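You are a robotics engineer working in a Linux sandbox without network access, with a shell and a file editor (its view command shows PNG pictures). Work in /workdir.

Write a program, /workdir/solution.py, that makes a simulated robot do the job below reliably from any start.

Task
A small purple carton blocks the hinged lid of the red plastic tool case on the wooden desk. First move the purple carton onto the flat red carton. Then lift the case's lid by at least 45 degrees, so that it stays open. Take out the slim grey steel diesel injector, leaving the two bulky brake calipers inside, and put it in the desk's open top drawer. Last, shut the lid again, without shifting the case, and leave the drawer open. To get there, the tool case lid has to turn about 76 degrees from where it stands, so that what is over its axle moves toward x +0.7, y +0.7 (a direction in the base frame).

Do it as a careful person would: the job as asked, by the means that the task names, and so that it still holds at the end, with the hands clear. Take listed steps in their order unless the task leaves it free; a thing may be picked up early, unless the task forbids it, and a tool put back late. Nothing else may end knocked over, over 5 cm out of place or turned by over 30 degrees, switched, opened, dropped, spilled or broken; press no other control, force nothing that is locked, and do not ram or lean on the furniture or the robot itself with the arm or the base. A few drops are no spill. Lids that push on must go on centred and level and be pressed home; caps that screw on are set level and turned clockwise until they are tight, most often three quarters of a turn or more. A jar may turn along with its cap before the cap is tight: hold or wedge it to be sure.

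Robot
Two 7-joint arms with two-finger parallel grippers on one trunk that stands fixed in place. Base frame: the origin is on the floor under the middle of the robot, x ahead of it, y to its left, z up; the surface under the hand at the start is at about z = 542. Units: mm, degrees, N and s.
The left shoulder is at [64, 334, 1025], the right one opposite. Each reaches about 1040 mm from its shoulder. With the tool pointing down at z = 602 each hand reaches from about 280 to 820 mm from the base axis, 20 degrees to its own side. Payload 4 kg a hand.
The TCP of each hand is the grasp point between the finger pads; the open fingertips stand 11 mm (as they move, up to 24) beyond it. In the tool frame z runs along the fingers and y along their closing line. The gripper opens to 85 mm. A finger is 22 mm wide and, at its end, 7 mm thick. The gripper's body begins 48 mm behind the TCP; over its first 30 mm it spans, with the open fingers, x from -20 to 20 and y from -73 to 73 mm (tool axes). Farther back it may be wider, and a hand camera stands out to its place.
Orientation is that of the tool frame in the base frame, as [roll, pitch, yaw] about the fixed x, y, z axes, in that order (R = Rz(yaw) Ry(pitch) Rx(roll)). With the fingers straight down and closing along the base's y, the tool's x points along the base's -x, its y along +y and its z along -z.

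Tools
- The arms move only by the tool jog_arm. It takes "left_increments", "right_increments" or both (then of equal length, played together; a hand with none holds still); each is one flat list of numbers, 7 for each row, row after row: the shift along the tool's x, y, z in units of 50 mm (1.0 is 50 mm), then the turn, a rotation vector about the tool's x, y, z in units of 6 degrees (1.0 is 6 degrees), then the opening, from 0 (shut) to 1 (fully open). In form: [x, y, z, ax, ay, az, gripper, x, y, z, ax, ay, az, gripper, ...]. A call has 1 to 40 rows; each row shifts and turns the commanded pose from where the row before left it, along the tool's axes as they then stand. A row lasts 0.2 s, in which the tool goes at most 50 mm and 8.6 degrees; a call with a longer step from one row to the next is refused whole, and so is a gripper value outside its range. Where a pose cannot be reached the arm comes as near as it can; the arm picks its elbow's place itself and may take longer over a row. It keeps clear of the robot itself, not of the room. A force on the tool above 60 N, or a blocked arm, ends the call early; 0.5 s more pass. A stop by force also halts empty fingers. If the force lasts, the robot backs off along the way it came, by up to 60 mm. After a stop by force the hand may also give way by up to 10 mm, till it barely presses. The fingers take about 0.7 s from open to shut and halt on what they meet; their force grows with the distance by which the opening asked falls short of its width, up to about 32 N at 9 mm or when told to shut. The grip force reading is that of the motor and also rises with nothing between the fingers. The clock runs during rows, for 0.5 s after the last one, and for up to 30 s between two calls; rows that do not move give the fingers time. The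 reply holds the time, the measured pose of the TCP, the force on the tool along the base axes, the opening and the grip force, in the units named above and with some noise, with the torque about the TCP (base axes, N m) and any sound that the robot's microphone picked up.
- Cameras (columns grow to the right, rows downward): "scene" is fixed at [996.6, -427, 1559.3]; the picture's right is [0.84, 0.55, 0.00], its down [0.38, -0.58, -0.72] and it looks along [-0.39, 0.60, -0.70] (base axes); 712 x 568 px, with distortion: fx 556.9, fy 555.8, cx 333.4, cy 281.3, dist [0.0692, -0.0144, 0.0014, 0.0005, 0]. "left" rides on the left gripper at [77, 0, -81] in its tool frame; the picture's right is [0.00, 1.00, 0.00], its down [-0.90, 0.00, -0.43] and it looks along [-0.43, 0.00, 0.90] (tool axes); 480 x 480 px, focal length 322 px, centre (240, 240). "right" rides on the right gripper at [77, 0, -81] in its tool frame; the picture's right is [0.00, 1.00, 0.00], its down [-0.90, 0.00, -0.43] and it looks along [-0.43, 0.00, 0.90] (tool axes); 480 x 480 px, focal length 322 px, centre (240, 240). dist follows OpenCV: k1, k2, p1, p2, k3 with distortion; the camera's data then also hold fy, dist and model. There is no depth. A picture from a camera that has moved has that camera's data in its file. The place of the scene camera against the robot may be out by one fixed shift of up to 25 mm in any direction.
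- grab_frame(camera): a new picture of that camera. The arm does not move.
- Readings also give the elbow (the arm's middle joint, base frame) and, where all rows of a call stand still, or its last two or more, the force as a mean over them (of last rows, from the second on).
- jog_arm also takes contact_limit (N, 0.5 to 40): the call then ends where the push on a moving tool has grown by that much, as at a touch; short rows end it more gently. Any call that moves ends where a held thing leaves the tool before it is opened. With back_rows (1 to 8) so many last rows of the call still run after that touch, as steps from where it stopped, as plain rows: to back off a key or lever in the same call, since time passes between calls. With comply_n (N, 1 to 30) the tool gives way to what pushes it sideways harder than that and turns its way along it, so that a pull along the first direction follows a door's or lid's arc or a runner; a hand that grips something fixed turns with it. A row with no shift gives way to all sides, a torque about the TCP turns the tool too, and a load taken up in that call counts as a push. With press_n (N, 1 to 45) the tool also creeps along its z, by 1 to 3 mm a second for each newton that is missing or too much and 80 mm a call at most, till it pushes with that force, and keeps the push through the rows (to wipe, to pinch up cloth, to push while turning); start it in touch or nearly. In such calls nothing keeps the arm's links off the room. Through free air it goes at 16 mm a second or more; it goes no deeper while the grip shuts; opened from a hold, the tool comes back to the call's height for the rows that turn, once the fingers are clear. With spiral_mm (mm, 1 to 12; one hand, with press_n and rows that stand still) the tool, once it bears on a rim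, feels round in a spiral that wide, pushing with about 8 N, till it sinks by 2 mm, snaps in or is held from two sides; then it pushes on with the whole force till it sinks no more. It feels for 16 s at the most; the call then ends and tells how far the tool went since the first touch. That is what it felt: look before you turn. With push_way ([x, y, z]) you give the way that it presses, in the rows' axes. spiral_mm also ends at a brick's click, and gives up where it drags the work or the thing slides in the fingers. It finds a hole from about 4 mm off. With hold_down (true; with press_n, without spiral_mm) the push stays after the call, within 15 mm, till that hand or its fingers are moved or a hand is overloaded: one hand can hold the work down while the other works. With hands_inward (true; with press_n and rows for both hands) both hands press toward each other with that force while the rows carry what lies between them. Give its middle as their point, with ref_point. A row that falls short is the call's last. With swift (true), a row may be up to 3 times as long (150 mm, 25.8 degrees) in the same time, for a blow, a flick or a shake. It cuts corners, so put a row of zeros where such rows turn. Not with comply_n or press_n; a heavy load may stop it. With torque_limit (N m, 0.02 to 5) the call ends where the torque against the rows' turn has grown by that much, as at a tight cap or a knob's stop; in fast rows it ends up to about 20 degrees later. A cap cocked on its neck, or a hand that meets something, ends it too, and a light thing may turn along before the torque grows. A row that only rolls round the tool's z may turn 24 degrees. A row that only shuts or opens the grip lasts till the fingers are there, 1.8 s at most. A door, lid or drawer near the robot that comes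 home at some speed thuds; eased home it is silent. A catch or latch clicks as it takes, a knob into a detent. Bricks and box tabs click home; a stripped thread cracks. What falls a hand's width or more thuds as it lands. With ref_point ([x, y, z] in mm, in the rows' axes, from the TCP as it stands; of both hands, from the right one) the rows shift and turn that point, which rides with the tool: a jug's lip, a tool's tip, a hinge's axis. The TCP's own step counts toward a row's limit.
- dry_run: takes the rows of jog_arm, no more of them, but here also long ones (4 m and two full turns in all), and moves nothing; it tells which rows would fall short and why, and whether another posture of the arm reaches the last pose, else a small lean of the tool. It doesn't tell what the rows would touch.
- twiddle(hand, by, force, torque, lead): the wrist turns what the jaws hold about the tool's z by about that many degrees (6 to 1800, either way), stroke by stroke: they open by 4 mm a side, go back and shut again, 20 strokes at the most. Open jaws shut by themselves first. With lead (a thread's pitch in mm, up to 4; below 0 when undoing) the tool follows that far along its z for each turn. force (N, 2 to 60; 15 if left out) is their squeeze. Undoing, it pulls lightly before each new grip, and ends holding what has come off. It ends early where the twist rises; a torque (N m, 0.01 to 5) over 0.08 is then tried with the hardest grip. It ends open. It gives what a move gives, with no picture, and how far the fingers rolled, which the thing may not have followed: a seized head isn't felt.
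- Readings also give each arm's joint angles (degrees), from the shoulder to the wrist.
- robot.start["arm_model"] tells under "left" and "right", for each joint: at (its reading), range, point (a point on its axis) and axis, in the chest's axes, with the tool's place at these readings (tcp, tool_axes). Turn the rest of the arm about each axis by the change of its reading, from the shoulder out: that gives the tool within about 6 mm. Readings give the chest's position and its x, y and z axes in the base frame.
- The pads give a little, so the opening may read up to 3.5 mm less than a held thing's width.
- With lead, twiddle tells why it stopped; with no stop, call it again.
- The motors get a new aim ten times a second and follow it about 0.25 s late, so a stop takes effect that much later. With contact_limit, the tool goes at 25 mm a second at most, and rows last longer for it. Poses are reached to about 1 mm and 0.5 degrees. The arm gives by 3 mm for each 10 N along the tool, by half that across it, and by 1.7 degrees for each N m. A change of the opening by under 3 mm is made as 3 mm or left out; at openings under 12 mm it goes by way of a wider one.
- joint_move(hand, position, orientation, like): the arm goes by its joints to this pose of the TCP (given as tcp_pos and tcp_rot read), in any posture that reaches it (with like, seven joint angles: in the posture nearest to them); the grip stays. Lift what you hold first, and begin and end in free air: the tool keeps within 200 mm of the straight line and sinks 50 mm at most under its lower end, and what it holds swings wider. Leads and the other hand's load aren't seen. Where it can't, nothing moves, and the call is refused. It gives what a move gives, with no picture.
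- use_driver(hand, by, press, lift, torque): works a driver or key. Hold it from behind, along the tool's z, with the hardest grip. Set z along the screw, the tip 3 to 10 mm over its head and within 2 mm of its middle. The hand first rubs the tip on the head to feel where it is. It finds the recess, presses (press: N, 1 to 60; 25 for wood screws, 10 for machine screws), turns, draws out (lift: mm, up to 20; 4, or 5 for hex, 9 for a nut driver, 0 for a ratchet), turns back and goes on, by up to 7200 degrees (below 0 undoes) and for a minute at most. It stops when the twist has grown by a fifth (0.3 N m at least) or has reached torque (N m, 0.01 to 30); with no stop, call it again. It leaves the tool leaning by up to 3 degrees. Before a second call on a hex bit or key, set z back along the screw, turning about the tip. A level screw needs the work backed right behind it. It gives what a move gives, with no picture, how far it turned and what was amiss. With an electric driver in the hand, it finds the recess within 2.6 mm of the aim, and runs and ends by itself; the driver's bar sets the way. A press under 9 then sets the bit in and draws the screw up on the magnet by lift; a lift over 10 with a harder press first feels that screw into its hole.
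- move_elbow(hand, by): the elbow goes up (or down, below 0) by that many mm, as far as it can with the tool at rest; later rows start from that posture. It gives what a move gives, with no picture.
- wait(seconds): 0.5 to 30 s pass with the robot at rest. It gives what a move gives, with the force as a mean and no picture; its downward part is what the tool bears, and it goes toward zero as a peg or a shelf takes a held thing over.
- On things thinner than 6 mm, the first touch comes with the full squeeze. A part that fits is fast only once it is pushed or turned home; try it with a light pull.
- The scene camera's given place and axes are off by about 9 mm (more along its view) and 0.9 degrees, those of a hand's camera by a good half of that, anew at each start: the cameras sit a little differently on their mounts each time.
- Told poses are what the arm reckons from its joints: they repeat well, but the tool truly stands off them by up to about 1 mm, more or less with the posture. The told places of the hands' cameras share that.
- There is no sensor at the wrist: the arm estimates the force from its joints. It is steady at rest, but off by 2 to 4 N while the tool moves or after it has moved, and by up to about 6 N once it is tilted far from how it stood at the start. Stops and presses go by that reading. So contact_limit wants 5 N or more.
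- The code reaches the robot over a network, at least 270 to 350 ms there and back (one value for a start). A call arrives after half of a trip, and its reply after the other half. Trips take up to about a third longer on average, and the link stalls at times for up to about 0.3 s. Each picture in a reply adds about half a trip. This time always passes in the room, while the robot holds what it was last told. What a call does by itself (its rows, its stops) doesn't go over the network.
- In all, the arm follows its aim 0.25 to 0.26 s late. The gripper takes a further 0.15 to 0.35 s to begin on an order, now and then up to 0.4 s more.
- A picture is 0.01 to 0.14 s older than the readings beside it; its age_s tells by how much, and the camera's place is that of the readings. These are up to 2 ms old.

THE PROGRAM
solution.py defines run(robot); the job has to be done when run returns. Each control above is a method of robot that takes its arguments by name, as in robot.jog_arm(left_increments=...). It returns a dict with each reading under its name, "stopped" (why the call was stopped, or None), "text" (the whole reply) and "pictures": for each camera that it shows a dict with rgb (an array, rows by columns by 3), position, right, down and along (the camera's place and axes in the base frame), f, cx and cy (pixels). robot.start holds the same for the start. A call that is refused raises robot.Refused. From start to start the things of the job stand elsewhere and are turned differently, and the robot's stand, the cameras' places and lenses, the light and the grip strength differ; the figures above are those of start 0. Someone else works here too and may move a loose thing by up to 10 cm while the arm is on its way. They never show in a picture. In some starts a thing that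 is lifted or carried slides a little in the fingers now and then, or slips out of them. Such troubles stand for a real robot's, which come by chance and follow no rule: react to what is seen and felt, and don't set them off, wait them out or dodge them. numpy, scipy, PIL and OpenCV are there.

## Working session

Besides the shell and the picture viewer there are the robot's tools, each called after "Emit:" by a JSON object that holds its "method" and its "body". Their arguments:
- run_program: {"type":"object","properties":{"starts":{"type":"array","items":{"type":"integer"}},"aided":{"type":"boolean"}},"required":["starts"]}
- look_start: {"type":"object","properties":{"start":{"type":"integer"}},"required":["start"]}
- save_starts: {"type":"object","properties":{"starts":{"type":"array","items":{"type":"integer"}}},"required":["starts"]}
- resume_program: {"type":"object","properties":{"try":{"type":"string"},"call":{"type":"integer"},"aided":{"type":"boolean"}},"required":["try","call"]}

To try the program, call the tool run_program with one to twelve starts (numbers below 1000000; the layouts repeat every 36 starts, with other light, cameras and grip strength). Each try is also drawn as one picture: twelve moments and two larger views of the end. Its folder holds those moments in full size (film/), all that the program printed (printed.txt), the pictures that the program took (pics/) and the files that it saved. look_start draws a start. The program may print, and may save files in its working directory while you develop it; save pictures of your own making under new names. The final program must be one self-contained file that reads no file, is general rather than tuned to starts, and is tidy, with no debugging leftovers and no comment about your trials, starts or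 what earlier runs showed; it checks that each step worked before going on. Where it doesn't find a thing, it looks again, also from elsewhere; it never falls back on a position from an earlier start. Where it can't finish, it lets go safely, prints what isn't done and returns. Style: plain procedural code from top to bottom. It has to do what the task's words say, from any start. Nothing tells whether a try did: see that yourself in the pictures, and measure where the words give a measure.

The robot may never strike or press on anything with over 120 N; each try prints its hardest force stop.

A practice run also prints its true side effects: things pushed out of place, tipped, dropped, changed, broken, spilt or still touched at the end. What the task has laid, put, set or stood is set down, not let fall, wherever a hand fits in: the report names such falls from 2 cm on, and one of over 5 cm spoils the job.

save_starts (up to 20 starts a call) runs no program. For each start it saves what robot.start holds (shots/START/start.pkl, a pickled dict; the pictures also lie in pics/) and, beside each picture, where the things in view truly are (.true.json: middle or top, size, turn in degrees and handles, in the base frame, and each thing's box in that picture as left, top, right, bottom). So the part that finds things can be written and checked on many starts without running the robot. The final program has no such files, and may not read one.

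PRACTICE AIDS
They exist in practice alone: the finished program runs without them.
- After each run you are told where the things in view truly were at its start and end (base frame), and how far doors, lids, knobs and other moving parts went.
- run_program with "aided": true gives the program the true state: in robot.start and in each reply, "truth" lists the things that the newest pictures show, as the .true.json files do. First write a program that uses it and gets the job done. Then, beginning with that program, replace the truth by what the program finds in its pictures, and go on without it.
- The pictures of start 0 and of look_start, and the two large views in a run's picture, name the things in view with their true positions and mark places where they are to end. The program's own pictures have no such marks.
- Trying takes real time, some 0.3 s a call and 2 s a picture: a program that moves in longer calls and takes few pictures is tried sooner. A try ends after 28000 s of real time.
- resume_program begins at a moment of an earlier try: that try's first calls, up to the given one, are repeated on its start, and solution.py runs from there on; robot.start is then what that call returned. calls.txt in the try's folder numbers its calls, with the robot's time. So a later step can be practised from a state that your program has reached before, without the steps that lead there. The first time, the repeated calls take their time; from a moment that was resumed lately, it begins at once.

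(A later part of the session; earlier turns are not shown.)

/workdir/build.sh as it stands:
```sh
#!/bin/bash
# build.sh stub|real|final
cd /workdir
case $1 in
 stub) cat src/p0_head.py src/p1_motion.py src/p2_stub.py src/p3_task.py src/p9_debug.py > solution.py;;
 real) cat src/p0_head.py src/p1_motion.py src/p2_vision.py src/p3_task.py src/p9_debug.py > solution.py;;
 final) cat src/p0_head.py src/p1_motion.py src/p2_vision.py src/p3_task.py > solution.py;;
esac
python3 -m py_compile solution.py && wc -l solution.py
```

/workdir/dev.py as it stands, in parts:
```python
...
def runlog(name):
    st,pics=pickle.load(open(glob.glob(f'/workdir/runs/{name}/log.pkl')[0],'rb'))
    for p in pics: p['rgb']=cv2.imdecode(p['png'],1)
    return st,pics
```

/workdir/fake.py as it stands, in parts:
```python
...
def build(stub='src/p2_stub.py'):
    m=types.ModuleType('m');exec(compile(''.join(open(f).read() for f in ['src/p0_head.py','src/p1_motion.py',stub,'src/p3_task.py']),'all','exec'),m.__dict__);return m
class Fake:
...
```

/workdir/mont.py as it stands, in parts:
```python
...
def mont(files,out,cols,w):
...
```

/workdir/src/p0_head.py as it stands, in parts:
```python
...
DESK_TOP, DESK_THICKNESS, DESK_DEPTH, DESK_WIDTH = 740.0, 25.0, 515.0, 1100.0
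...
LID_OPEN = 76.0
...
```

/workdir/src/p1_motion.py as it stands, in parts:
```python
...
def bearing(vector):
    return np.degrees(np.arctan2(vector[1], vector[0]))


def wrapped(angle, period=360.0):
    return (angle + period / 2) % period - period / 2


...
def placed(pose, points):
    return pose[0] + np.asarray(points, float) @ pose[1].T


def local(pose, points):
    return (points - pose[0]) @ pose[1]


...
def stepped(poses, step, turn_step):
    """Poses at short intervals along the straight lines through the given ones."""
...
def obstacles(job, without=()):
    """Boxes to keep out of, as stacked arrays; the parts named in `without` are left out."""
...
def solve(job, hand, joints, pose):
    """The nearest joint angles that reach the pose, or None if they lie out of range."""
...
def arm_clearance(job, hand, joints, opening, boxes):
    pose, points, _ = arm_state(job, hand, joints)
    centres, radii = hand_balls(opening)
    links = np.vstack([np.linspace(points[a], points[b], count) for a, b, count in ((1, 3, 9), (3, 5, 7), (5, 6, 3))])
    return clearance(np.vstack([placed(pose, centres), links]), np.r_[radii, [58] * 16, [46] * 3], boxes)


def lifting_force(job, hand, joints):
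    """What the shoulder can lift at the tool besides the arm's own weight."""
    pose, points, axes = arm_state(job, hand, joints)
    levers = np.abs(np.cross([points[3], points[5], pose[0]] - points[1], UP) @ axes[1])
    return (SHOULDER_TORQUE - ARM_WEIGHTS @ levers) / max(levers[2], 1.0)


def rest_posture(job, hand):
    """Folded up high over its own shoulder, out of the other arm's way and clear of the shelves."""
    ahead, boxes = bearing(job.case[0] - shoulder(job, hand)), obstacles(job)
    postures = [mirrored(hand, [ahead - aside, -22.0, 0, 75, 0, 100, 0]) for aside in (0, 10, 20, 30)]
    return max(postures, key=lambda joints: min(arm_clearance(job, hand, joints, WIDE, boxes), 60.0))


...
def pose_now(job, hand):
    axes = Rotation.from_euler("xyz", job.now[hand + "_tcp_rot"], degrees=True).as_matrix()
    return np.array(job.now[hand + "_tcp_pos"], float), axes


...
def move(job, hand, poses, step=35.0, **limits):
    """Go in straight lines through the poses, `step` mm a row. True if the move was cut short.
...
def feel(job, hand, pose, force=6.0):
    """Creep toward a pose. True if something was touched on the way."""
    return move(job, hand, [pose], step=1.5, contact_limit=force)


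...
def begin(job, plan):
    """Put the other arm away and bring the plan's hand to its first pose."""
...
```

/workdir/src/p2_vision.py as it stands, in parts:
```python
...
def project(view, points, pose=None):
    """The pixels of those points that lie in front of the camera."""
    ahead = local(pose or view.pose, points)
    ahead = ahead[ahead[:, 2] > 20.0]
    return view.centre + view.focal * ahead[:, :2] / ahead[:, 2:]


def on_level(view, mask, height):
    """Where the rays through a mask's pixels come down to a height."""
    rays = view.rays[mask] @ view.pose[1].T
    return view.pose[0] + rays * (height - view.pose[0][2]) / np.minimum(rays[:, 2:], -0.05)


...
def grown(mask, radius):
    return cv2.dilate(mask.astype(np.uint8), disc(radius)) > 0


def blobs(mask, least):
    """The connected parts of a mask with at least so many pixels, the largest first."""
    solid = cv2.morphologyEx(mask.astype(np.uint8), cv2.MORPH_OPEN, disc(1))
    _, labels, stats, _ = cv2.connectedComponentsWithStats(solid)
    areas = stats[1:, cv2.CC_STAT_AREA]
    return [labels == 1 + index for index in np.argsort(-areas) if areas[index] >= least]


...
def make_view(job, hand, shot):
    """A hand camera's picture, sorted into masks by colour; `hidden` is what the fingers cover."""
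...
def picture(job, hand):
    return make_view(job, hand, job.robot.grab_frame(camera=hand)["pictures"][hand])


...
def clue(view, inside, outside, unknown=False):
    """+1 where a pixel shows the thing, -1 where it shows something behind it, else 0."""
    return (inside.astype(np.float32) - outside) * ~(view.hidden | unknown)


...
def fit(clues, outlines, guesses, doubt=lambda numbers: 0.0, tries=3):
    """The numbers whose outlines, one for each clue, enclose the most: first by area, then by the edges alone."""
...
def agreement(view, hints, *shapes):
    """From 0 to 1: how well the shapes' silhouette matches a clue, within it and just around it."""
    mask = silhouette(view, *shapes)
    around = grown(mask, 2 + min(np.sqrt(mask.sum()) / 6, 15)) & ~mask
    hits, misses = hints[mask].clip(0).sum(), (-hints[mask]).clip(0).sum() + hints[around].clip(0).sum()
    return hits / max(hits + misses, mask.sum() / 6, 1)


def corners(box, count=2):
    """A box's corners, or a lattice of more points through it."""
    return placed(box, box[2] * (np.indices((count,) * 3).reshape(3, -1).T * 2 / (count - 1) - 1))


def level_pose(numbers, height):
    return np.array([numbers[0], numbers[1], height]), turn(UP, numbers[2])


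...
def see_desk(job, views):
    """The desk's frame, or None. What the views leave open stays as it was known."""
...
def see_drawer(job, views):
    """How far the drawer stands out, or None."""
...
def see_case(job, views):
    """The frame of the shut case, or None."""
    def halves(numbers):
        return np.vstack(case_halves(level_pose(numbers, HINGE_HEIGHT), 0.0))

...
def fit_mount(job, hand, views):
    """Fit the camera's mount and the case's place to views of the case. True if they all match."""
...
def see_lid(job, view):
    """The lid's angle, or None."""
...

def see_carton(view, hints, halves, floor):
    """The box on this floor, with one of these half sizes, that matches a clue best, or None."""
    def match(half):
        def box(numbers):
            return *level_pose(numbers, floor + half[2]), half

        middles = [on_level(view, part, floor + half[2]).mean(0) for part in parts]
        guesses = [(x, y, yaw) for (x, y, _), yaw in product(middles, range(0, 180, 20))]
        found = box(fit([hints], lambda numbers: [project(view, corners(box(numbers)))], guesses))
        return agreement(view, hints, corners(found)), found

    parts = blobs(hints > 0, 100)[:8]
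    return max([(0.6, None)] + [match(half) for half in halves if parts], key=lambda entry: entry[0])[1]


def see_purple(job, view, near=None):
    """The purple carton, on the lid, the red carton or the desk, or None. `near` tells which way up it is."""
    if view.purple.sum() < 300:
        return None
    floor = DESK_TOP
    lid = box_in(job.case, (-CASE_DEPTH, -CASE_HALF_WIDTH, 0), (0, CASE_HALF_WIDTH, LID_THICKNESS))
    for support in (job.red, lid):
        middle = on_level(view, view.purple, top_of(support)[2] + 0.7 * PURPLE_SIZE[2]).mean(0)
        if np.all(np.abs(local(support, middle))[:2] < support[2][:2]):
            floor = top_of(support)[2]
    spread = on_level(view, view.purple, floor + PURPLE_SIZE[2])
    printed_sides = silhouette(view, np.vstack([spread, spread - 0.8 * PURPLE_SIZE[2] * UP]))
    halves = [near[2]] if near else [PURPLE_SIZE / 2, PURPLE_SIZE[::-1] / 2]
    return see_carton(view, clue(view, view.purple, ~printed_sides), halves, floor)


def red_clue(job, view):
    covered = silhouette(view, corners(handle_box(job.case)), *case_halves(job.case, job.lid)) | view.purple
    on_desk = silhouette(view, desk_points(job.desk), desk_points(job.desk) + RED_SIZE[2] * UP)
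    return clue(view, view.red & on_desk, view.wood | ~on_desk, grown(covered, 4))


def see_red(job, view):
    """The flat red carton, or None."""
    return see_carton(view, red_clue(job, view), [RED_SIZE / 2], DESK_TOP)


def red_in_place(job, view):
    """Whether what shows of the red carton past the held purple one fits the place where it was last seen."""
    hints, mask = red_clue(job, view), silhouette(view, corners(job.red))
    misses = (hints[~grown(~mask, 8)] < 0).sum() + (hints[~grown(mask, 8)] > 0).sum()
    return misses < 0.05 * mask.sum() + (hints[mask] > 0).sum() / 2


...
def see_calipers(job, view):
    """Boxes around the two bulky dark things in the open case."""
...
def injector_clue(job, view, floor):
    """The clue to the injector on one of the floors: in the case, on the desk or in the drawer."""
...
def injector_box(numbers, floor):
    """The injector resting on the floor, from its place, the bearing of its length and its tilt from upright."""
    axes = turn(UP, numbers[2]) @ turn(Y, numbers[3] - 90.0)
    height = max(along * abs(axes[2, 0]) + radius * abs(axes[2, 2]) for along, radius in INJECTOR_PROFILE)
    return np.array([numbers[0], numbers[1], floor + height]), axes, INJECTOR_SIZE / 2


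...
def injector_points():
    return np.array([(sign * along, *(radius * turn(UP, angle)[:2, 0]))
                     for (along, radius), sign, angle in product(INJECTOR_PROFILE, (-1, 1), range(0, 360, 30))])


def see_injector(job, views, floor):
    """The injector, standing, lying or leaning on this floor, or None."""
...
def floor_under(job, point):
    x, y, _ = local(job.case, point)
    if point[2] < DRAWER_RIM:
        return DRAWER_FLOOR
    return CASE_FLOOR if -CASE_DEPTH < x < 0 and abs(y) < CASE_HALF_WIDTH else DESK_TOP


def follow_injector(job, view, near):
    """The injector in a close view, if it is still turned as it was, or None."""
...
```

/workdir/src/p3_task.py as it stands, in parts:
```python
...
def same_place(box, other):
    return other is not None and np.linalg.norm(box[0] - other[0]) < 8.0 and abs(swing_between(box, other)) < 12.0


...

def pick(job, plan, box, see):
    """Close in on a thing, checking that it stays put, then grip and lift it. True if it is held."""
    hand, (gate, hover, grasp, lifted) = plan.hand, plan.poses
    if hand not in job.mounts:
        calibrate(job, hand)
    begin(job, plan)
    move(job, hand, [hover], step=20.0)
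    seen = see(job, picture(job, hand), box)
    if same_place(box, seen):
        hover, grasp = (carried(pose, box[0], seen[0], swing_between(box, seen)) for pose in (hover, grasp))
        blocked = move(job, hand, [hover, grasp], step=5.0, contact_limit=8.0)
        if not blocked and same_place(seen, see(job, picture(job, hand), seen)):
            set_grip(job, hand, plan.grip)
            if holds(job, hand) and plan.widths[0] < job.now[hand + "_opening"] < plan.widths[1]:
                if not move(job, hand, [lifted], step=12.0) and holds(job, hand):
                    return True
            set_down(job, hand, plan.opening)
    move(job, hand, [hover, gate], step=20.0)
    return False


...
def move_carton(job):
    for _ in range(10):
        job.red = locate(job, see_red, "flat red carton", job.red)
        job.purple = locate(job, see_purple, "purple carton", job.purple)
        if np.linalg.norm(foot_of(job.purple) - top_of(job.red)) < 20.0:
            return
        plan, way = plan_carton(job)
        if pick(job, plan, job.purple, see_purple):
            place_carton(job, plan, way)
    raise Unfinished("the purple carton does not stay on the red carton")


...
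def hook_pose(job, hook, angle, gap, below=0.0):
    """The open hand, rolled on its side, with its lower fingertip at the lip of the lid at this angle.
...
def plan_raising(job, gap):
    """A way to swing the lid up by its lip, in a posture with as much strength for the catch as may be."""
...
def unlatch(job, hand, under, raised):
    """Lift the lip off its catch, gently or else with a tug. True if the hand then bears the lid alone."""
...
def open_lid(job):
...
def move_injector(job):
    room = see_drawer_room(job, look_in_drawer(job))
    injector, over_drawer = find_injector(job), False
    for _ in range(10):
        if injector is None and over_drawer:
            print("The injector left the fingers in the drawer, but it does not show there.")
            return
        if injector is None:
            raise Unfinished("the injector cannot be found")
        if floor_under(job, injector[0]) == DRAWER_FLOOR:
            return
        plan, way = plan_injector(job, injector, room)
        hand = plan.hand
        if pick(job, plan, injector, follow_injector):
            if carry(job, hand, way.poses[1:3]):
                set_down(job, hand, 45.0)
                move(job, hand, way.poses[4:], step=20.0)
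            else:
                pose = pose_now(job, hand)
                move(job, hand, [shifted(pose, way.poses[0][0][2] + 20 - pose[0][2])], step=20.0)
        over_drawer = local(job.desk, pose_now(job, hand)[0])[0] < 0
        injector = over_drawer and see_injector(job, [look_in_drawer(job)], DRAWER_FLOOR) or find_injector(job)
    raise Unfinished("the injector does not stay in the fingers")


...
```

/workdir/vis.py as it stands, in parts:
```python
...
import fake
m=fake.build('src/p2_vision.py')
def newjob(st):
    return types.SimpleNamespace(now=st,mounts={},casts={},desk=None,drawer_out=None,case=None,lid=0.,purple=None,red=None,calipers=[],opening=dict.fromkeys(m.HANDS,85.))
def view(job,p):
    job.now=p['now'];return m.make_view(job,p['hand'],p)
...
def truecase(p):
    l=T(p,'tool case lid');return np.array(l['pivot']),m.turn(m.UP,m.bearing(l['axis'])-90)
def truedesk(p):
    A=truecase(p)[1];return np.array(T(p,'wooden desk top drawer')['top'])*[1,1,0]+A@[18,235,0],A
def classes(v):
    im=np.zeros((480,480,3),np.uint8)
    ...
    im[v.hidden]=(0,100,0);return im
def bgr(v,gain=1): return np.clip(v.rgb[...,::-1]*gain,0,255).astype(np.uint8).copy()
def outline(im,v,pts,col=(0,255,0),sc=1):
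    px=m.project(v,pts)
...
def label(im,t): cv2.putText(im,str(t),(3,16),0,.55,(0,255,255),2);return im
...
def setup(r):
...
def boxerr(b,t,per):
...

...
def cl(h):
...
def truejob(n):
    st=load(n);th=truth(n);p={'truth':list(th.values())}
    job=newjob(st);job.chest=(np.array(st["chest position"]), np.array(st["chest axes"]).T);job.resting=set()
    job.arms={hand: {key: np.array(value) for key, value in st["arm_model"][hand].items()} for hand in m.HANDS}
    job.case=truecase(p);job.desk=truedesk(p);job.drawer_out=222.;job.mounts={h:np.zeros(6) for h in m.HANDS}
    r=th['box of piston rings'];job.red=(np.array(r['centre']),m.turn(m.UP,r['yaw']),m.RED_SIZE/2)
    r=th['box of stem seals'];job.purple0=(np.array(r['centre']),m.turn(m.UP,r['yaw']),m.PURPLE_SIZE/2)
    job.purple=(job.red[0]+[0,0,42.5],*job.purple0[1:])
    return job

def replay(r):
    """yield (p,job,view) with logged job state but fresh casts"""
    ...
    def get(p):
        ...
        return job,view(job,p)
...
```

```bash
cd /workdir && export OMP_NUM_THREADS=1 && cat > ed.py <<'E'
H,M,V,T='src/p0_head.py','src/p1_motion.py','src/p2_vision.py','src/p3_task.py'
def sub(f,a,b):
    s=open(f).read();assert s.count(a)==1,(f,a,s.count(a));open(f,'w').write(s.replace(a,b))
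def between(f,a,b,new):
    s=open(f).read();i=s.index(a);j=s.index(b,i);open(f,'w').write(s[:i]+new+s[j:])
E
python3 - <<'E'
from ed import *
between(T,"def raise_lid(","def open_lid(",'''def swing_up(job, hand, hook, gap):
    """Lead the unlatched lid up along its arc, and back down if it is blocked. The angle at which it ends."""
    stages = np.linspace(4.0, LID_OPEN, 5)
    for start, end in zip(stages, stages[1:]):
        arc = [hook_pose(job, hook, a, np.interp(a, (40, 70), (gap, gap + 3))) for a in np.linspace(start, end, 7)[1:]]
        if move(job, hand, arc):
            move(job, hand, [hook_pose(job, hook, a, gap) for a in np.linspace(start, 0, 20)], step=10.0)
            return 0.0
    return LID_OPEN


def raise_lid(job, plan, gap):
    hand, hook = plan.hand, plan.hook
    outside, under = (hook_pose(job, hook, 0, distance, hook.clear) for distance in (22.0, gap))
    begin(job, plan)
    move(job, hand, [outside], step=15.0)
    if feel(job, hand, under):
        gap += np.linalg.norm(under[0] - pose_now(job, hand)[0])
    freed = unlatch(job, hand, hook_pose(job, hook, 0, gap, hook.clear), hook_pose(job, hook, 4.0, gap))
    job.lid = swing_up(job, hand, hook, gap) if freed else 0.0
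    away = [hook_pose(job, hook, job.lid, 22.0, 25.0), plan.poses[-1]] if job.lid else [outside, plan.poses[0]]
    move(job, hand, away, step=15.0)


''')
E
cat > t_all.py <<'E'
from vis import *
pat=sys.argv[1:] or ['01[0234]_*']
runs=[d[5:] for q in pat for d in sorted(glob.glob('runs/'+q))]
AG=[];_a=m.agreement
def ag(*a):
    r=_a(*a);AG.append(float(r));return r
m.agreement=ag
for r in runs:
    st,pics=runlog(r);job=newjob(st);out=[]
    vs=[m.make_view(job,h,st['pictures'][h]) for h in m.HANDS];p0={'truth':st['truth']}
    tc,td=truecase(p0),truedesk(p0)
    AG.clear();job.desk=m.see_desk(job,vs);a=max(AG);AG.clear();job.drawer_out=m.see_drawer(job,vs);b=max(AG);AG.clear();job.case=m.see_case(job,vs)
    out.append('sv %.2f %.2f %.2f %d'%(a,b,max(AG),np.linalg.norm(job.desk[0]-td[0])))
    for h in m.HANDS:
        P=[p for p in pics if 'calibrate' in p['tag'] and p['hand']==h][:3]
        if P:
            job.lid=P[0]['job']['lid'];AG.clear();ok=m.fit_mount(job,h,[view(job,p) for p in P]);out.append('cal%s %.2f %.1f'%('' if ok else 'FAIL',min(AG),np.linalg.norm(job.case[0]-tc[0])))
    job.desk=td;job.drawer_out=222.;E={}
    def note(k,e): E.setdefault(k,[]).append((99 if e is None else e,max(AG) if AG else 0,p['n']))
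    for p in pics[:70]:
        J=p['job'];job.lid=J['lid'];job.red=J['red'];job.purple=J['purple'];job.calipers=J['calipers'];v=view(job,p);tag=p['tag']
        def err(b,t): return None if b is None else np.linalg.norm(b[0]-t['centre'])
        t=T(p,'box of stem seals');AG.clear()
        cen=lambda t:t and len(m.project(v,np.array([t['centre']]))) and np.abs(m.project(v,np.array([t['centre']]))-240).max()<130
        if 'move_carton' in tag and ('locate' in tag or 'pick' in tag) and 'calib' not in tag and job.red and cen(t):
            b=m.see_purple(job,v);note('pur',err(b,t))
            if b: note('pyaw',abs(m.wrapped(m.bearing(b[1][:,0])-t['yaw'],180)))
        t=T(p,'box of piston rings');AG.clear()
        if 'locate' in tag and 'move_carton' in tag and cen(t): note('red',err(m.see_red(job,v),t))
        if 'place_carton' in tag: note('inpl',0 if m.red_in_place(job,v) else None)
        t=T(p,'tool case lid');AG.clear()
        if 'measure_lid' in tag: a=m.see_lid(job,v);note('lid',None if a is None else abs(a-t['now']))
        t=T(p,'diesel injector');AG.clear()
        if 'move_injector' in tag and cen(t) and 'calib' not in tag:
            fl=m.floor_under(job,np.array(t['centre']))
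            if 'pick' in tag and t.get('tilt',0)<5: note('fol',err(m.follow_injector(job,v,m.injector_box((*t['centre'][:2],0,0),fl)),t))
            elif 'pick' not in tag:
                if fl==m.CASE_FLOOR: job.calipers=m.see_calipers(job,v)
                note('inj%d'%fl,err(m.see_injector(job,[v],fl),t))
    print(r[2:3]+r[9:],*out,*['%s %.1f/%.2f%s'%(k,max(e)[0],min(x[1] for x in e),'@%d'%max(e)[2] if max(e)[0]>6 else '') for k,e in E.items() if k!='inpl' or max(e)[0]],flush=True)
E
(timeout 570 python3 t_all.py '01[02]_*' > /tmp/a.txt 2>&1 & timeout 570 python3 t_all.py '01[34]_*' > /tmp/b.txt 2>&1; wait); cat /tmp/a.txt /tmp/b.txt
```

```text
00 sv 0.87 0.87 0.94 5 cal 0.97 0.7 pur 1.3/0.98 pyaw 0.5/0.98 red 0.7/0.92 lid 1.1/0.85 inj745 24.5/0.72@55 inj542 24.0/0.96@76
05 sv 0.90 0.87 0.97 13 cal 0.97 0.7 cal 0.96 2.2 pur 3.9/0.98 pyaw 0.3/0.98 red 2.0/0.74 lid 0.8/0.88 inj745 75.1/0.85@78 inj542 99.0/0.00@80
237 sv 0.88 0.86 0.97 14 cal 0.97 3.9 cal 0.82 2.5 pur 1.6/0.96 pyaw 1.6/0.96 red 1.2/0.94 lid 0.6/0.80 inj745 16.4/0.96@100 fol 2.6/0.93
240 sv 0.85 0.89 0.95 2 cal 0.97 1.8 pur 4.1/0.97 pyaw 0.7/0.97 red 1.9/0.78 lid 0.7/0.82 inj745 3.7/0.96 fol 5.4/0.91 inj542 5.0/0.94
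246 sv 0.89 0.91 0.97 6 cal 0.97 2.6 pur 2.6/0.99 pyaw 0.7/0.99 red 2.4/0.89 lid 1.3/0.82 inj745 23.2/0.93@68 fol 1.7/0.90
247 sv 0.87 0.86 0.95 10 cal 0.98 1.5 cal 0.98 1.2 pur 1.0/0.99 pyaw 0.2/0.99 red 1.7/0.96 lid 0.4/0.84 inj745 2.1/0.96 fol 1.8/0.95 inj542 13.9/0.97@82
251 sv 0.84 0.85 0.94 5 cal 0.98 0.5 cal 0.98 3.5 pur 1.5/0.98 pyaw 0.2/0.98 red 1.1/0.88 lid 1.0/0.82 inj745 3.2/0.98 fol 1.0/0.95 inj542 2.7/0.98
256 sv 0.90 0.85 0.93 9 cal 0.98 1.2 pur 1.5/0.97 pyaw 0.5/0.97 red 1.4/0.96 lid 0.5/0.83 inj745 0.5/0.97 fol 1.7/0.91 inj542 0.9/0.98
257 sv 0.88 0.86 0.96 9 cal 0.97 2.0 cal 0.98 1.0 pur 3.9/0.98 pyaw 0.6/0.98 red 1.7/0.96 lid 0.6/0.85 inj745 1.0/0.97 fol 2.7/0.94 inj542 2.0/0.97
258 sv 0.85 0.83 0.95 9 cal 0.97 1.4 cal 0.98 1.6 pur 2.2/0.98 pyaw 0.3/0.98 red 2.3/0.90 lid 0.9/0.86 inj745 1.6/0.99 fol 1.6/0.93 inj542 2.0/0.99
259 sv 0.92 0.87 0.96 9 cal 0.98 0.4 cal 0.97 2.3 pur 4.1/0.98 pyaw 0.5/0.98 red 2.4/0.96 lid 0.4/0.87 inj745 1.6/0.97 fol 1.9/0.94 inj542 2.7/0.97
260 sv 0.87 0.87 0.95 4 cal 0.97 2.0 cal 0.98 1.8 pur 2.6/0.96 pyaw 0.8/0.96 red 1.5/0.88 lid 0.6/0.81 inj745 0.8/0.98 fol 2.3/0.93 inj542 1.2/0.95
264 sv 0.90 0.88 0.97 15 cal 0.98 0.5 cal 0.98 1.1 pur 3.7/0.97 pyaw 0.9/0.97 red 2.2/0.80 lid 1.1/0.86 inj745 4.7/0.97 fol 5.3/0.93 inj542 3.5/0.96
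270 sv 0.82 0.87 0.96 12 cal 0.97 3.5 cal 0.97 1.3 pur 1.8/0.99 pyaw 0.5/0.99 red 3.1/0.93 lid 0.7/0.83 inj745 1.4/0.97 fol 1.4/0.91 inj542 0.7/0.95
32 sv 0.88 0.86 0.98 9 cal 0.98 0.4 red 0.7/0.73 pur 1.5/0.98 pyaw 0.5/0.98 lid 0.5/0.87 inj745 1.3/0.96 fol 3.2/0.94 inj542 2.1/0.98
328 sv 0.87 0.84 0.90 1 cal 0.98 5.3 cal 0.97 2.7 red 1.8/0.85 pur 6.1/0.97@19 pyaw 0.7/0.97 lid 0.2/0.86 inj745 11.0/0.97@70 fol 4.2/0.95 inj542 3.3/0.98
347 sv 0.87 0.86 0.95 10 cal 0.98 1.5 cal 0.98 1.1 red 2.3/0.95 pur 2.4/0.97 pyaw 0.1/0.97 lid 0.4/0.83 inj745 9.4/0.98@67 fol 1.9/0.95 inj542 3.0/0.97
4101 sv 0.88 0.87 0.95 11 cal 0.97 1.8 cal 0.98 2.0 red 1.3/0.95 pur 3.1/0.98 pyaw 0.6/0.98 lid 0.1/0.97 inj745 10.0/0.96@72 fol 2.5/0.95
4103 sv 0.91 0.90 0.97 11 cal 0.97 1.2 red 0.6/0.89 pur 1.6/0.98 pyaw 0.3/0.98 lid 0.6/0.86 inj745 1.8/0.96 fol 2.8/0.87 inj542 1.6/0.97
4107 sv 0.80 0.86 0.89 12 cal 0.97 0.7 cal 0.97 1.5 red 1.0/0.94 pur 1.7/0.98 pyaw 0.7/0.98 lid 1.3/0.87 inj745 1.5/0.96 fol 4.5/0.93 inj542 1.5/0.96
475 sv 0.88 0.88 0.95 11 cal 0.98 0.6 red 1.2/0.99 pur 2.4/0.98 pyaw 1.2/0.98 lid 0.6/0.85 inj745 9.2/0.97@57 fol 2.5/0.82 inj542 1.9/0.98
478 sv 0.87 0.88 0.95 3 cal 0.97 2.4 red 2.0/0.78 pur 2.2/0.98 pyaw 0.6/0.98 lid 0.9/0.76 inj745 3.1/0.98 fol 2.2/0.88 inj542 1.0/0.97
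479 sv 0.86 0.84 0.92 8 cal 0.97 0.3 cal 0.95 0.9 red 1.8/0.98 pur 3.9/0.98 pyaw 0.4/0.98 lid 0.0/0.61
480 sv 0.90 0.88 0.96 4 cal 0.96 1.2 red 1.0/0.90 pur 1.5/0.98 pyaw 0.4/0.98 lid 0.7/0.80 inj745 1.5/0.97 fol 3.2/0.88 inj542 0.8/0.98
481 sv 0.84 0.90 0.95 7 cal 0.97 2.6
484 sv 0.86 0.85 0.98 15 cal 0.97 1.6 red 3.1/0.91 pur 3.8/0.96 pyaw 0.3/0.96 lid 0.9/0.80 inj745 3.6/0.96 fol 8.4/0.78@64 inj542 3.6/0.97
485 sv 0.82 0.86 0.90 16 cal 0.97 0.8 cal 0.97 2.2 red 2.0/0.92 pur 2.5/0.98 pyaw 1.1/0.98 lid 0.6/0.83 inj745 2.0/0.97 fol 1.3/0.89 inj542 1.8/0.98
486 sv 0.83 0.85 0.97 8 cal 0.97 1.4 red 1.0/0.84 pur 1.3/0.98 pyaw 0.4/0.98 lid 1.1/0.82 inj745 2.1/0.97 fol 1.8/0.92 inj542 0.9/0.97
488 sv 0.88 0.91 0.95 9 cal 0.98 0.7 red 2.5/0.83 pur 1.7/0.98 pyaw 0.5/0.98 lid 1.0/0.81 inj745 2.9/0.96 fol 1.6/0.92 inj542 1.6/0.98
```

```bash
cd /workdir && export OMP_NUM_THREADS=1 && cat > t1.py <<'E'
from vis import *
ims=[]
for r,n in(('014_start84',64),('014_start75',81),('010_start5',80)):
    job,pics=setup(r);p=[p for p in pics if p['n']==n][0];J=p['job'];job.lid=J['lid'];job.red=J['red'];job.purple=J['purple'];job.calipers=J['calipers'];v=view(job,p)
    t=T(p,'diesel injector');fl=m.floor_under(job,np.array(t['centre']));c=cl(m.injector_clue(job,v,fl));print(p['tag'],t['centre'],t.get('tilt'))
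    pts=m.placed(m.injector_box((*t['centre'][:2],0,0),fl),m.injector_points());outline(c,v,pts,(255,255,255));ims+=[bgr(v),c]
for r in('013_start2','014_start78','012_start40'):
    job,pics=setup(r);p=[p for p in pics if 'locate' in p['tag']][-2];J=p['job'];job.red=J['red'];v=view(job,p);c=cl(m.red_clue(job,v));b=m.see_red(job,v);outline(c,v,m.corners(b),(255,255,255));print(m.agreement(v,m.red_clue(job,v),m.corners(b)));ims+=[bgr(v),c]
job,pics=setup('014_start81');job.red=truejob(81).red
for p in [p for p in pics if 'calibrate' in p['tag']][:6]:
    v=view(job,p);b=m.see_purple(job,v);print(boxerr(b,T(p,'box of stem seals'),180),boxerr(m.see_red(job,v),T(p,'box of piston rings'),90))
    if len(ims)<18: c=classes(v);b and outline(c,v,m.corners(b));ims+=[bgr(v),c]
mont(ims,'/tmp/m.png',6,260)
E
python3 t1.py
```

```text
move_injector:1228>pick:927 [728.0, 36.0, 785.0] 0
move_injector:1228>pick:927 [772.0, -31.0, 785.0] 0
move_injector:769 [457.0, 61.0, 596.0] 0
0.7314702
0.96933085
0.78851587
[-0.3 -1.2  0.   0.9] seen False truth True
[-1.  -1.6  0.   0.6] [-3.  -0.2  0.5 -0.5]
[-1.1 -0.4  0.   1.4] [-3.5  0.9  0.5 -0.5]
[-0.6 -1.6  0.   1. ] seen False truth True
[-1.4 -2.5  0.   2.1] [-2.5 -1.2  0.5 -0.7]
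[-2.4 -4.5  0.   2.7] [-3.3  1.   0.5 -0.3]
```

View /tmp/m.png

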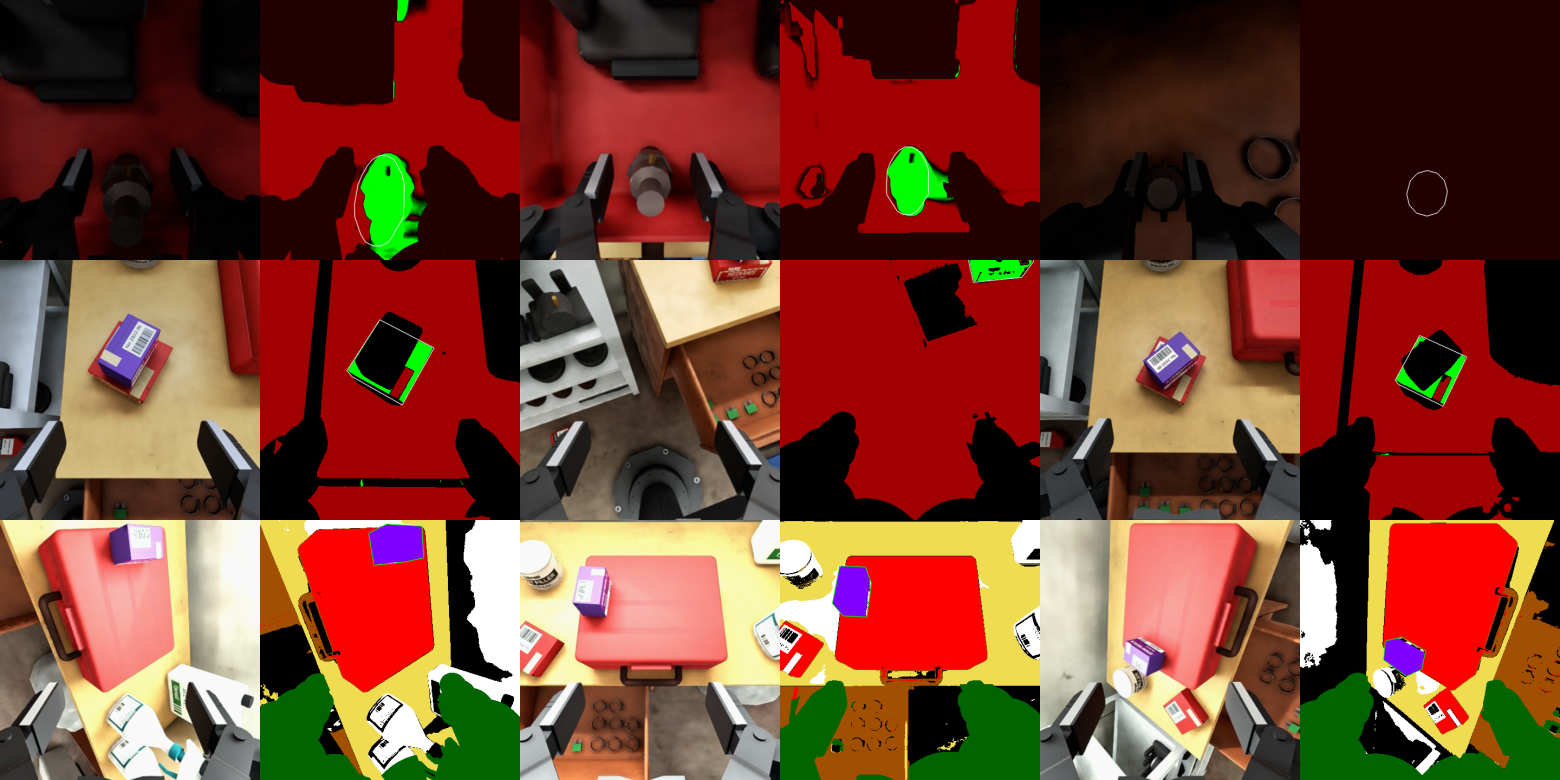

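```bash
cd /workdir && sed -n 12,58p runs/014_start78/printed.txt | cut -c1-150; export OMP_NUM_THREADS=1; python3 - <<'E'
from vis import *
pics,get=replay('014_start78');ims=[]
for p in [p for p in pics if 'locate' in p['tag']][-3:]:
    job,v=get(p);ims+=[label(bgr(v),p['n']),classes(v)];print(p['n'],p.get('age_s'),np.round(p['position']),np.round(p['along'],2))
mont(ims,'/tmp/m.png',6,260)
E
```

```text
10 t38 joi r survey:852>look_at:406>begin:386 [ 384 -328 1126] F [ 0.4 -1.2 -0.7] o 85.1 0.0 dq 0.3 
11 pic right survey:852>look_at:407
V drawer 210 [ 9.3 -0.5  0. ]
V see_red [ 597. -354.  758.] off [-2.2  1.7  0.5] 
12 t41 joi r move_carton:1017>locate:868>look_at:406>begin:386 [ 467 -404 1032] F [ 0.1  0.4 -0.5] o 85.1 0.1 dq 1.8 
13 t44 joi r move_carton:1017>locate:868>look_at:406>begin:386 [ 482 -354  929] F [-0.4 -0.3  0.3] o 85.1 0.0 dq 4.9 
14 pic right move_carton:1017>locate:868>look_at:407
V see_red [ 599. -355.  758.] off [-0.3  0.8  0.5] 
15 t48 joi r move_carton:1018>locate:868>look_at:406>begin:386 [ 490 -567  990] F [-0.5  0.  -0.7] o 85.1 0.0 dq 2.4 
16 t52 joi r move_carton:1018>locate:868>look_at:406>begin:386 [ 504 -635 1124] F [ 0.7 -0.4 -1.3] o 85.1 0.0 dq 0.3 
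17 pic right move_carton:1018>locate:868>look_at:407
V see_purple [ 569. -732.  864.] off [0.6 1.2 0. ] 
18 t55 joi r move_carton:1018>locate:870>look_at:406>begin:386 [ 454 -733 1036] F [ 0.5 -0.3  0.1] o 85.1 0.1 dq 1.4 
19 pic right move_carton:1018>locate:870>look_at:407
V see_purple [ 570. -731.  864.] off [1.6 2.1 0. ] 
20 t63 joi r move_carton:1022>pick:921>begin:386 [ 554 -702  985] F [-0.2 -0.3 -1. ] o 85.1 0.1 dq 1.5 
21 t64 jog r move_carton:1022>pick:922 [ 561 -716  926] F [0.1 0.  1.2] o 85.1 0.0 err 0.5 dq 0.3 
22 pic right move_carton:1022>pick:923
V see_purple [ 569. -733.  864.] off [ 0.9 -0.2  0. ] 
23 t69 jog r move_carton:1022>pick:926 [ 566 -728  875] F [-0.8 -0.4  0.5] o 85.1 0.0 err 0.9 dq 0.3 
24 pic right move_carton:1022>pick:927
V see_purple [ 569. -734.  864.] off [ 1.2 -1.   0. ] 
25 t72 jog r move_carton:1022>pick:928>set_grip:353 [ 566 -728  876] F [-0.9 -0.5  0.7] o 49.3 14.8 err 0.5 dq 0.1 
26 t73 jog r move_carton:1022>pick:930 [ 568 -726  905] F [-0.8 -0.8 -0.6] o 49.3 14.5 err 0.7 dq 0.1 
27 t77 jog r move_carton:1023>place_carton:1001>carry:941 [ 596 -352  904] F [-0.6 -1.2 -0.4] o 49.3 14.4 err 1.8 dq 0.4 
28 pic right move_carton:1023>place_carton:1004
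29 t79 jog r move_carton:1023>place_carton:1001>carry:941 [ 596 -350  839] F [-0.3  0.6 -0.1] o 49.3 14.7 err 0.8 dq 1.5 
30 pic right move_carton:1023>place_carton:1004
31 t85 jog r move_carton:1023>place_carton:1011>set_down:912>feel:347 [ 597 -350  811] F [-0.9  0.5  1.7] o 49.3 15.4 err 26.4 dq 3.6 STOP stopped in 
32 t87 jog r move_carton:1023>place_carton:1011>set_down:912>feel:347 [ 597 -350  810] F [-1.1  1.1  1.6] o 49.3 15.0 err 54.5 dq 7.1 STOP stopped in 
33 t89 jog r move_carton:1023>place_carton:1011>set_down:914>set_grip:353 [ 597 -350  810] F [-1.   1.   1.3] o 85.1 0.1 err 0.1 dq 0.1 
34 t91 jog r move_carton:1023>place_carton:1012 [ 583 -330  937] F [-0.3  0.1  0. ] o 85.1 0.1 err 1.3 dq 0.8 
35 t96 joi r move_carton:1017>locate:868>look_at:406>begin:386 [ 484 -356  929] F [ 0.4 -1.1 -0.8] o 85.1 0.1 dq 3.2 
36 pic right move_carton:1017>locate:868>look_at:407
V see_red [ 435. -116.  758.] off [-164.2  240.     0.5] 
37 t100 joi r move_carton:1017>locate:870>look_at:406>begin:386 [ 424 -193  897] F [-0.4 -0.7 -0.3] o 85.1 0.1 dq 1.0 
38 t103 joi r move_carton:1017>locate:870>look_at:406>begin:386 [327 -78 929] F [-1.  -0.6 -0.8] o 85.1 0.1 dq 1.8 
39 pic right move_carton:1017>locate:870>look_at:407
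V see_red [ 601. -355.  758.] off [1.7 0.9 0.5] 
40 t109 joi r move_carton:1018>locate:868>look_at:406>begin:386 [ 359 -162  898] F [ 0.3 -0.3  0.8] o 85.1 0.1 dq 1.6 
41 t114 joi r move_carton:1018>locate:868>look_at:406>begin:386 [ 484 -356  972] F [ 0.2 -0.1 -0.5] o 85.1 0.0 dq 5.2 
42 pic right move_carton:1018>locate:868>look_at:407
V see_purple [ 599. -354.  800.] off [0.3 2.2 0. ] 
43 t120 joi r open_lid:1067>begin:386 [ 510 -562  935] F [ 0.1 -0.8  0.6] o 85.1 0.0 dq 0.9 
44 t124 joi r open_lid:1067>begin:386 [ 503 -634  913] F [-1.2  0.1  0. ] o 85.1 0.2 dq 2.2 
45 t126 jog r open_lid:1068 [ 519 -639  856] F [-1.5 -1.2  1. ] o 85.1 0.2 err 1.6 dq 0.8 
46 t129 jog r open_lid:1069>feel:347 [ 535 -641  855] F [-0.2 -1.4 -0.8] o 85.1 0.0 err 1.1 dq 0.7 
36 0.042 [ 496. -356. 1040.] [ 0.2   0.   -0.98]
39 0.026 [ 338.  -82. 1040.] [ 0.19 -0.06 -0.98]
42 0.019 [ 496. -356. 1082.] [ 0.2   0.01 -0.98]
```

View /tmp/m.png

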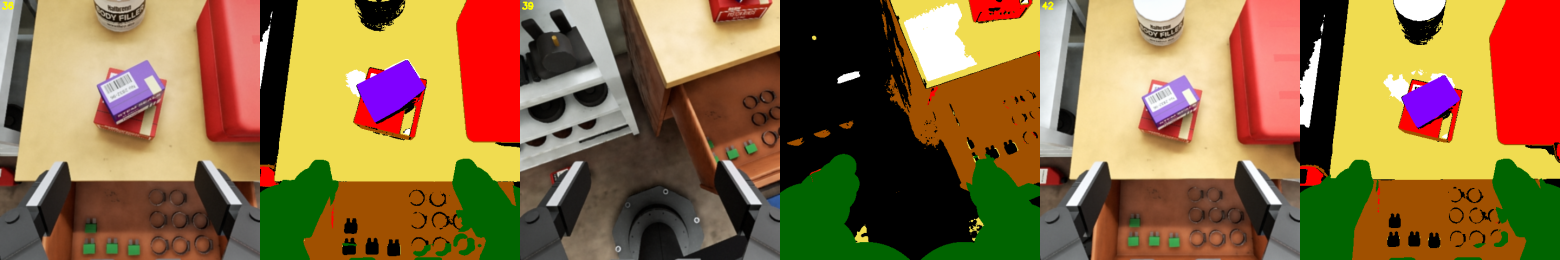

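```bash
cd /workdir && export OMP_NUM_THREADS=1 && python3 - <<'E'
from ed import *
between(V,"def see_carton(","def see_purple(",'''def over_desk(job, point):
    x, y, _ = local(job.desk, point)
    return 5 < x < DESK_DEPTH and -DESK_WIDTH < y < -5


def see_carton(job, view, hints, halves, floor):
    """The box on this floor, with one of these half sizes, that matches a clue best, or None."""
    def match(half):
        def box(numbers):
            return *level_pose(numbers, floor + half[2]), half

        found = box(fit([hints], lambda numbers: [project(view, corners(box(numbers)))], guesses))
        return agreement(view, hints, corners(found)) * over_desk(job, found[0]), found

    middles = [on_level(view, part, floor + halves[0][2]).mean(0) for part in blobs(hints > 0, 100)[:8]]
    guesses = [(*middle[:2], yaw) for middle in middles if over_desk(job, middle) for yaw in range(0, 180, 20)]
    return max([(0.6, None)] + [match(half) for half in halves if guesses], key=lambda entry: entry[0])[1]


''')
sub(V,"return see_carton(view, clue(","return see_carton(job, view, clue(")
sub(V,"return see_carton(view, red_clue(","return see_carton(job, view, red_clue(")
sub(V,'''    return clue(view, view.red & on_desk, view.wood | ~on_desk, grown(covered, 4))''',
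'''    taped = ~grown(~grown(view.red | view.purple, 14), 14)
    return clue(view, view.red & on_desk, view.wood & ~taped | ~on_desk, grown(covered, 4))''')
sub(T,'''def pick(job, plan, box, see):
    """Close in on a thing, checking that it stays put, then grip and lift it. True if it is held."""
''','''def pick(job, plan, box, see, attempt):
    """Close in on a thing, checking that it stays put, then grip and lift it. True if it is held.

    Close views can be too dark to tell, so every third attempt goes by touch and the width in the jaws alone.
    """
    def check(near):
        return near if attempt % 3 == 2 else see(job, picture(job, hand), near)

''')
sub(T,"seen = see(job, picture(job, hand), box)","seen = check(box)")
sub(T,"same_place(seen, see(job, picture(job, hand), seen))","same_place(seen, check(seen))")
sub(T,'''    for _ in range(10):
        job.red''','''    for attempt in range(10):
        job.red''')
sub(T,"job.purple, see_purple):","job.purple, see_purple, attempt):")
sub(T,'''    for _ in range(10):
        if injector is None and''','''    for attempt in range(10):
        if injector is None and''')
sub(T,"injector, follow_injector):","injector, follow_injector, attempt):")
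E
./build.sh real; cat > t2.py <<'E'
from vis import *
for n in range(36):
    job=truejob(n);job.now=dict(job.now)
    for h in m.HANDS: job.now[h+'_joint angles']=m.rest_posture(job,h)
    job.resting={'left'};job.mounts={'right':0};t=time.time()
    p=m.plan_raising(job,5.)
    q=p.first
    for ps in m.stepped(p.poses[:4],20,8): q=m.solve(job,p.hand,q,ps)
    L=[m.lifting_force(job,p.hand,q)]
    for ps in m.stepped(p.poses[3:],20,8): q=m.solve(job,p.hand,q,ps);L.append(m.lifting_force(job,p.hand,q))
    print(n,p.hand[0],p.hook.tilts,p.hook.leans,p.first.round(),'%.0f %.0f %.0fs'%(L[0],min(L),time.time()-t),[round(m.arm_clearance(job,h,m.rest_posture(job,h),85,m.obstacles(job))) for h in m.HANDS])
E
(python3 t2.py > /tmp/a.txt 2>&1 & timeout 570 python3 t_all.py '01[34]_*' > /tmp/b.txt 2>&1; wait); cat /tmp/a.txt; grep -oE "^[0-9]+|red [^ ]+|inpl [^ ]+" /tmp/b.txt | tr '\n' ' '
```

```text
1417 solution.py
0 r (62, 70) (-6.0, -20) [ -9.  55. -39.  96.   8. -19. -57.] 17 4 0s [155, 79]
1 r (62, 70) (-6.0, -20) [ -9.  54. -39.  96.   8. -19. -57.] 17 4 0s [191, 68]
2 r (62, 62) (-20.0, -20) [-22.  37.   0. 133.  -1. -54. -80.] 28 15 0s [148, 261]
3 r (62, 70) (-20.0, -20) [-12.  53. -39. 103. -11. -33. -39.] 18 5 0s [150, 63]
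4 r (62, 62) (-20.0, -20) [-21.  38.   0. 130.  -2. -52. -79.] 26 13 0s [147, 258]
5 l (55, 70) (-50.0, -50) [ 53.  55.  37. 101. -10. -32.  36.] 18 11 0s [155, 71]
6 r (62, 62) (-20.0, -20) [-47.  36.   0. 139.  26. -60. -82.] 34 19 0s [215, 278]
7 l (55, 62) (-50.0, -50) [ 69.  89.  90.  88.  40. -37. -61.] 19 8 0s [203, 117]
8 r (62, 62) (-20.0, -20) [-24.  42.  -0. 115.   2. -41. -81.] 19 7 0s [173, 356]
9 r (62, 70) (-20.0, -20) [ -3.  52. -40. 107. -21. -41. -36.] 19 6 0s [142, 70]
10 r (62, 62) (-5.0, -5) [-84.  45. -46. 141.  25. -41. -58.] 65 30 0s [173, 221]
11 l (62, 70) (-50.0, -50) [ 54.  57.  36. 102. -18. -37.  47.] 18 10 0s [155, 69]
12 r (62, 62) (-20.0, -20) [ 25.  42.  -0. 114.  -4. -40. -78.] 19 7 0s [155, 84]
13 r (62, 62) (-20.0, -20) [ 12.  42.  -0. 114.  14. -40. -86.] 19 7 0s [199, 67]
14 r (62, 70) (-20.0, -20) [ -2.  53. -39. 105. -23. -40. -35.] 18 5 0s [154, 82]
15 l (62, 62) (-35.0, -35) [ 67.  71.  63.  83. -59.   0.  66.] 18 8 0s [155, 66]
16 r (62, 70) (-20.0, -20) [-12.  53. -39. 104. -12. -34. -39.] 19 5 0s [150, 62]
17 r (62, 62) (-20.0, -20) [ 19.  41.  -0. 119.   5. -43. -81.] 21 9 0s [153, 62]
18 r (62, 70) (-20.0, -20) [ -9.  53. -40. 105. -15. -36. -38.] 19 6 0s [180, 79]
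19 r (62, 70) (-35.0, -35) [ 54.  54.  37. 100. -18. -28. -94.] 17 3 0s [201, 85]
20 r (62, 62) (-20.0, -20) [-49.  39.  -0. 123.  33. -49. -90.] 25 14 0s [244, 328]
21 l (55, 70) (-50.0, -50) [ 53.  55.  37. 101.  -9. -32.  35.] 18 11 0s [155, 69]
22 l (55, 62) (-50.0, -50) [ 69.  89.  90.  87.  41. -36. -62.] 19 8 0s [202, 117]
23 l (62, 62) (-35.0, -35) [ 67.  72.  64.  83.  81.  -1. -75.] 20 8 0s [155, 64]
24 l (62, 70) (-35.0, -35) [ 61.  57.  36.  90. -78. -23. 101.] 18 11 0s [155, 72]
25 r (62, 62) (-20.0, -20) [ 21.  42.  -0. 113.   2. -39. -81.] 18 7 0s [141, 77]
26 r (62, 70) (-20.0, -20) [ -4.  53. -39. 103. -20. -37. -35.] 17 5 0s [201, 88]
27 r (62, 70) (-20.0, -20) [-13.  54. -39. 102. -11. -32. -39.] 18 5 0s [150, 63]
28 l (62, 70) (-50.0, -50) [ 56.  90.  89.  93.  23. -47. -38.] 19 6 0s [131, 94]
29 l (62, 62) (-35.0, -35) [ 66.  70.  61.  83. -69.  -1.  78.] 17 8 0s [145, 84]
30 r (62, 70) (-6.0, -20) [ -8.  55. -39.  95.   8. -19. -57.] 17 4 0s [155, 78]
31 r (62, 62) (-20.0, -20) [-58.  46. -44. 141. -13. -65. -46.] 40 19 0s [170, 217]
32 r (62, 70) (-20.0, -20) [-13.  54. -39. 102. -10. -31. -40.] 18 5 0s [149, 64]
33 r (62, 70) (-6.0, -20) [-11.  55. -39.  94.  16. -17. -63.] 17 4 0s [201, 85]
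34 r (62, 62) (-20.0, -20) [ 28.  42.  -0. 115.  -8. -41. -76.] 19 7 0s [155, 81]
35 r (62, 70) (-20.0, -20) [-17.  71. -67.  96. -32. -44.   3.] 18 3 0s [136, 75]
32 red 0.7/0.96 328 red 1.8/0.94 347 red 2.3/0.95 4101 red 2.4/0.98 4103 red 0.6/0.96 4107 red 1.0/0.99 475 red 1.2/0.99 478 red 2.0/0.96 479 red 2.0/0.99 480 red 1.0/0.99 481 484 red 3.1/0.97 485 red 2.0/0.98 486 red 1.0/0.84 488 red 2.5/0.95 
```

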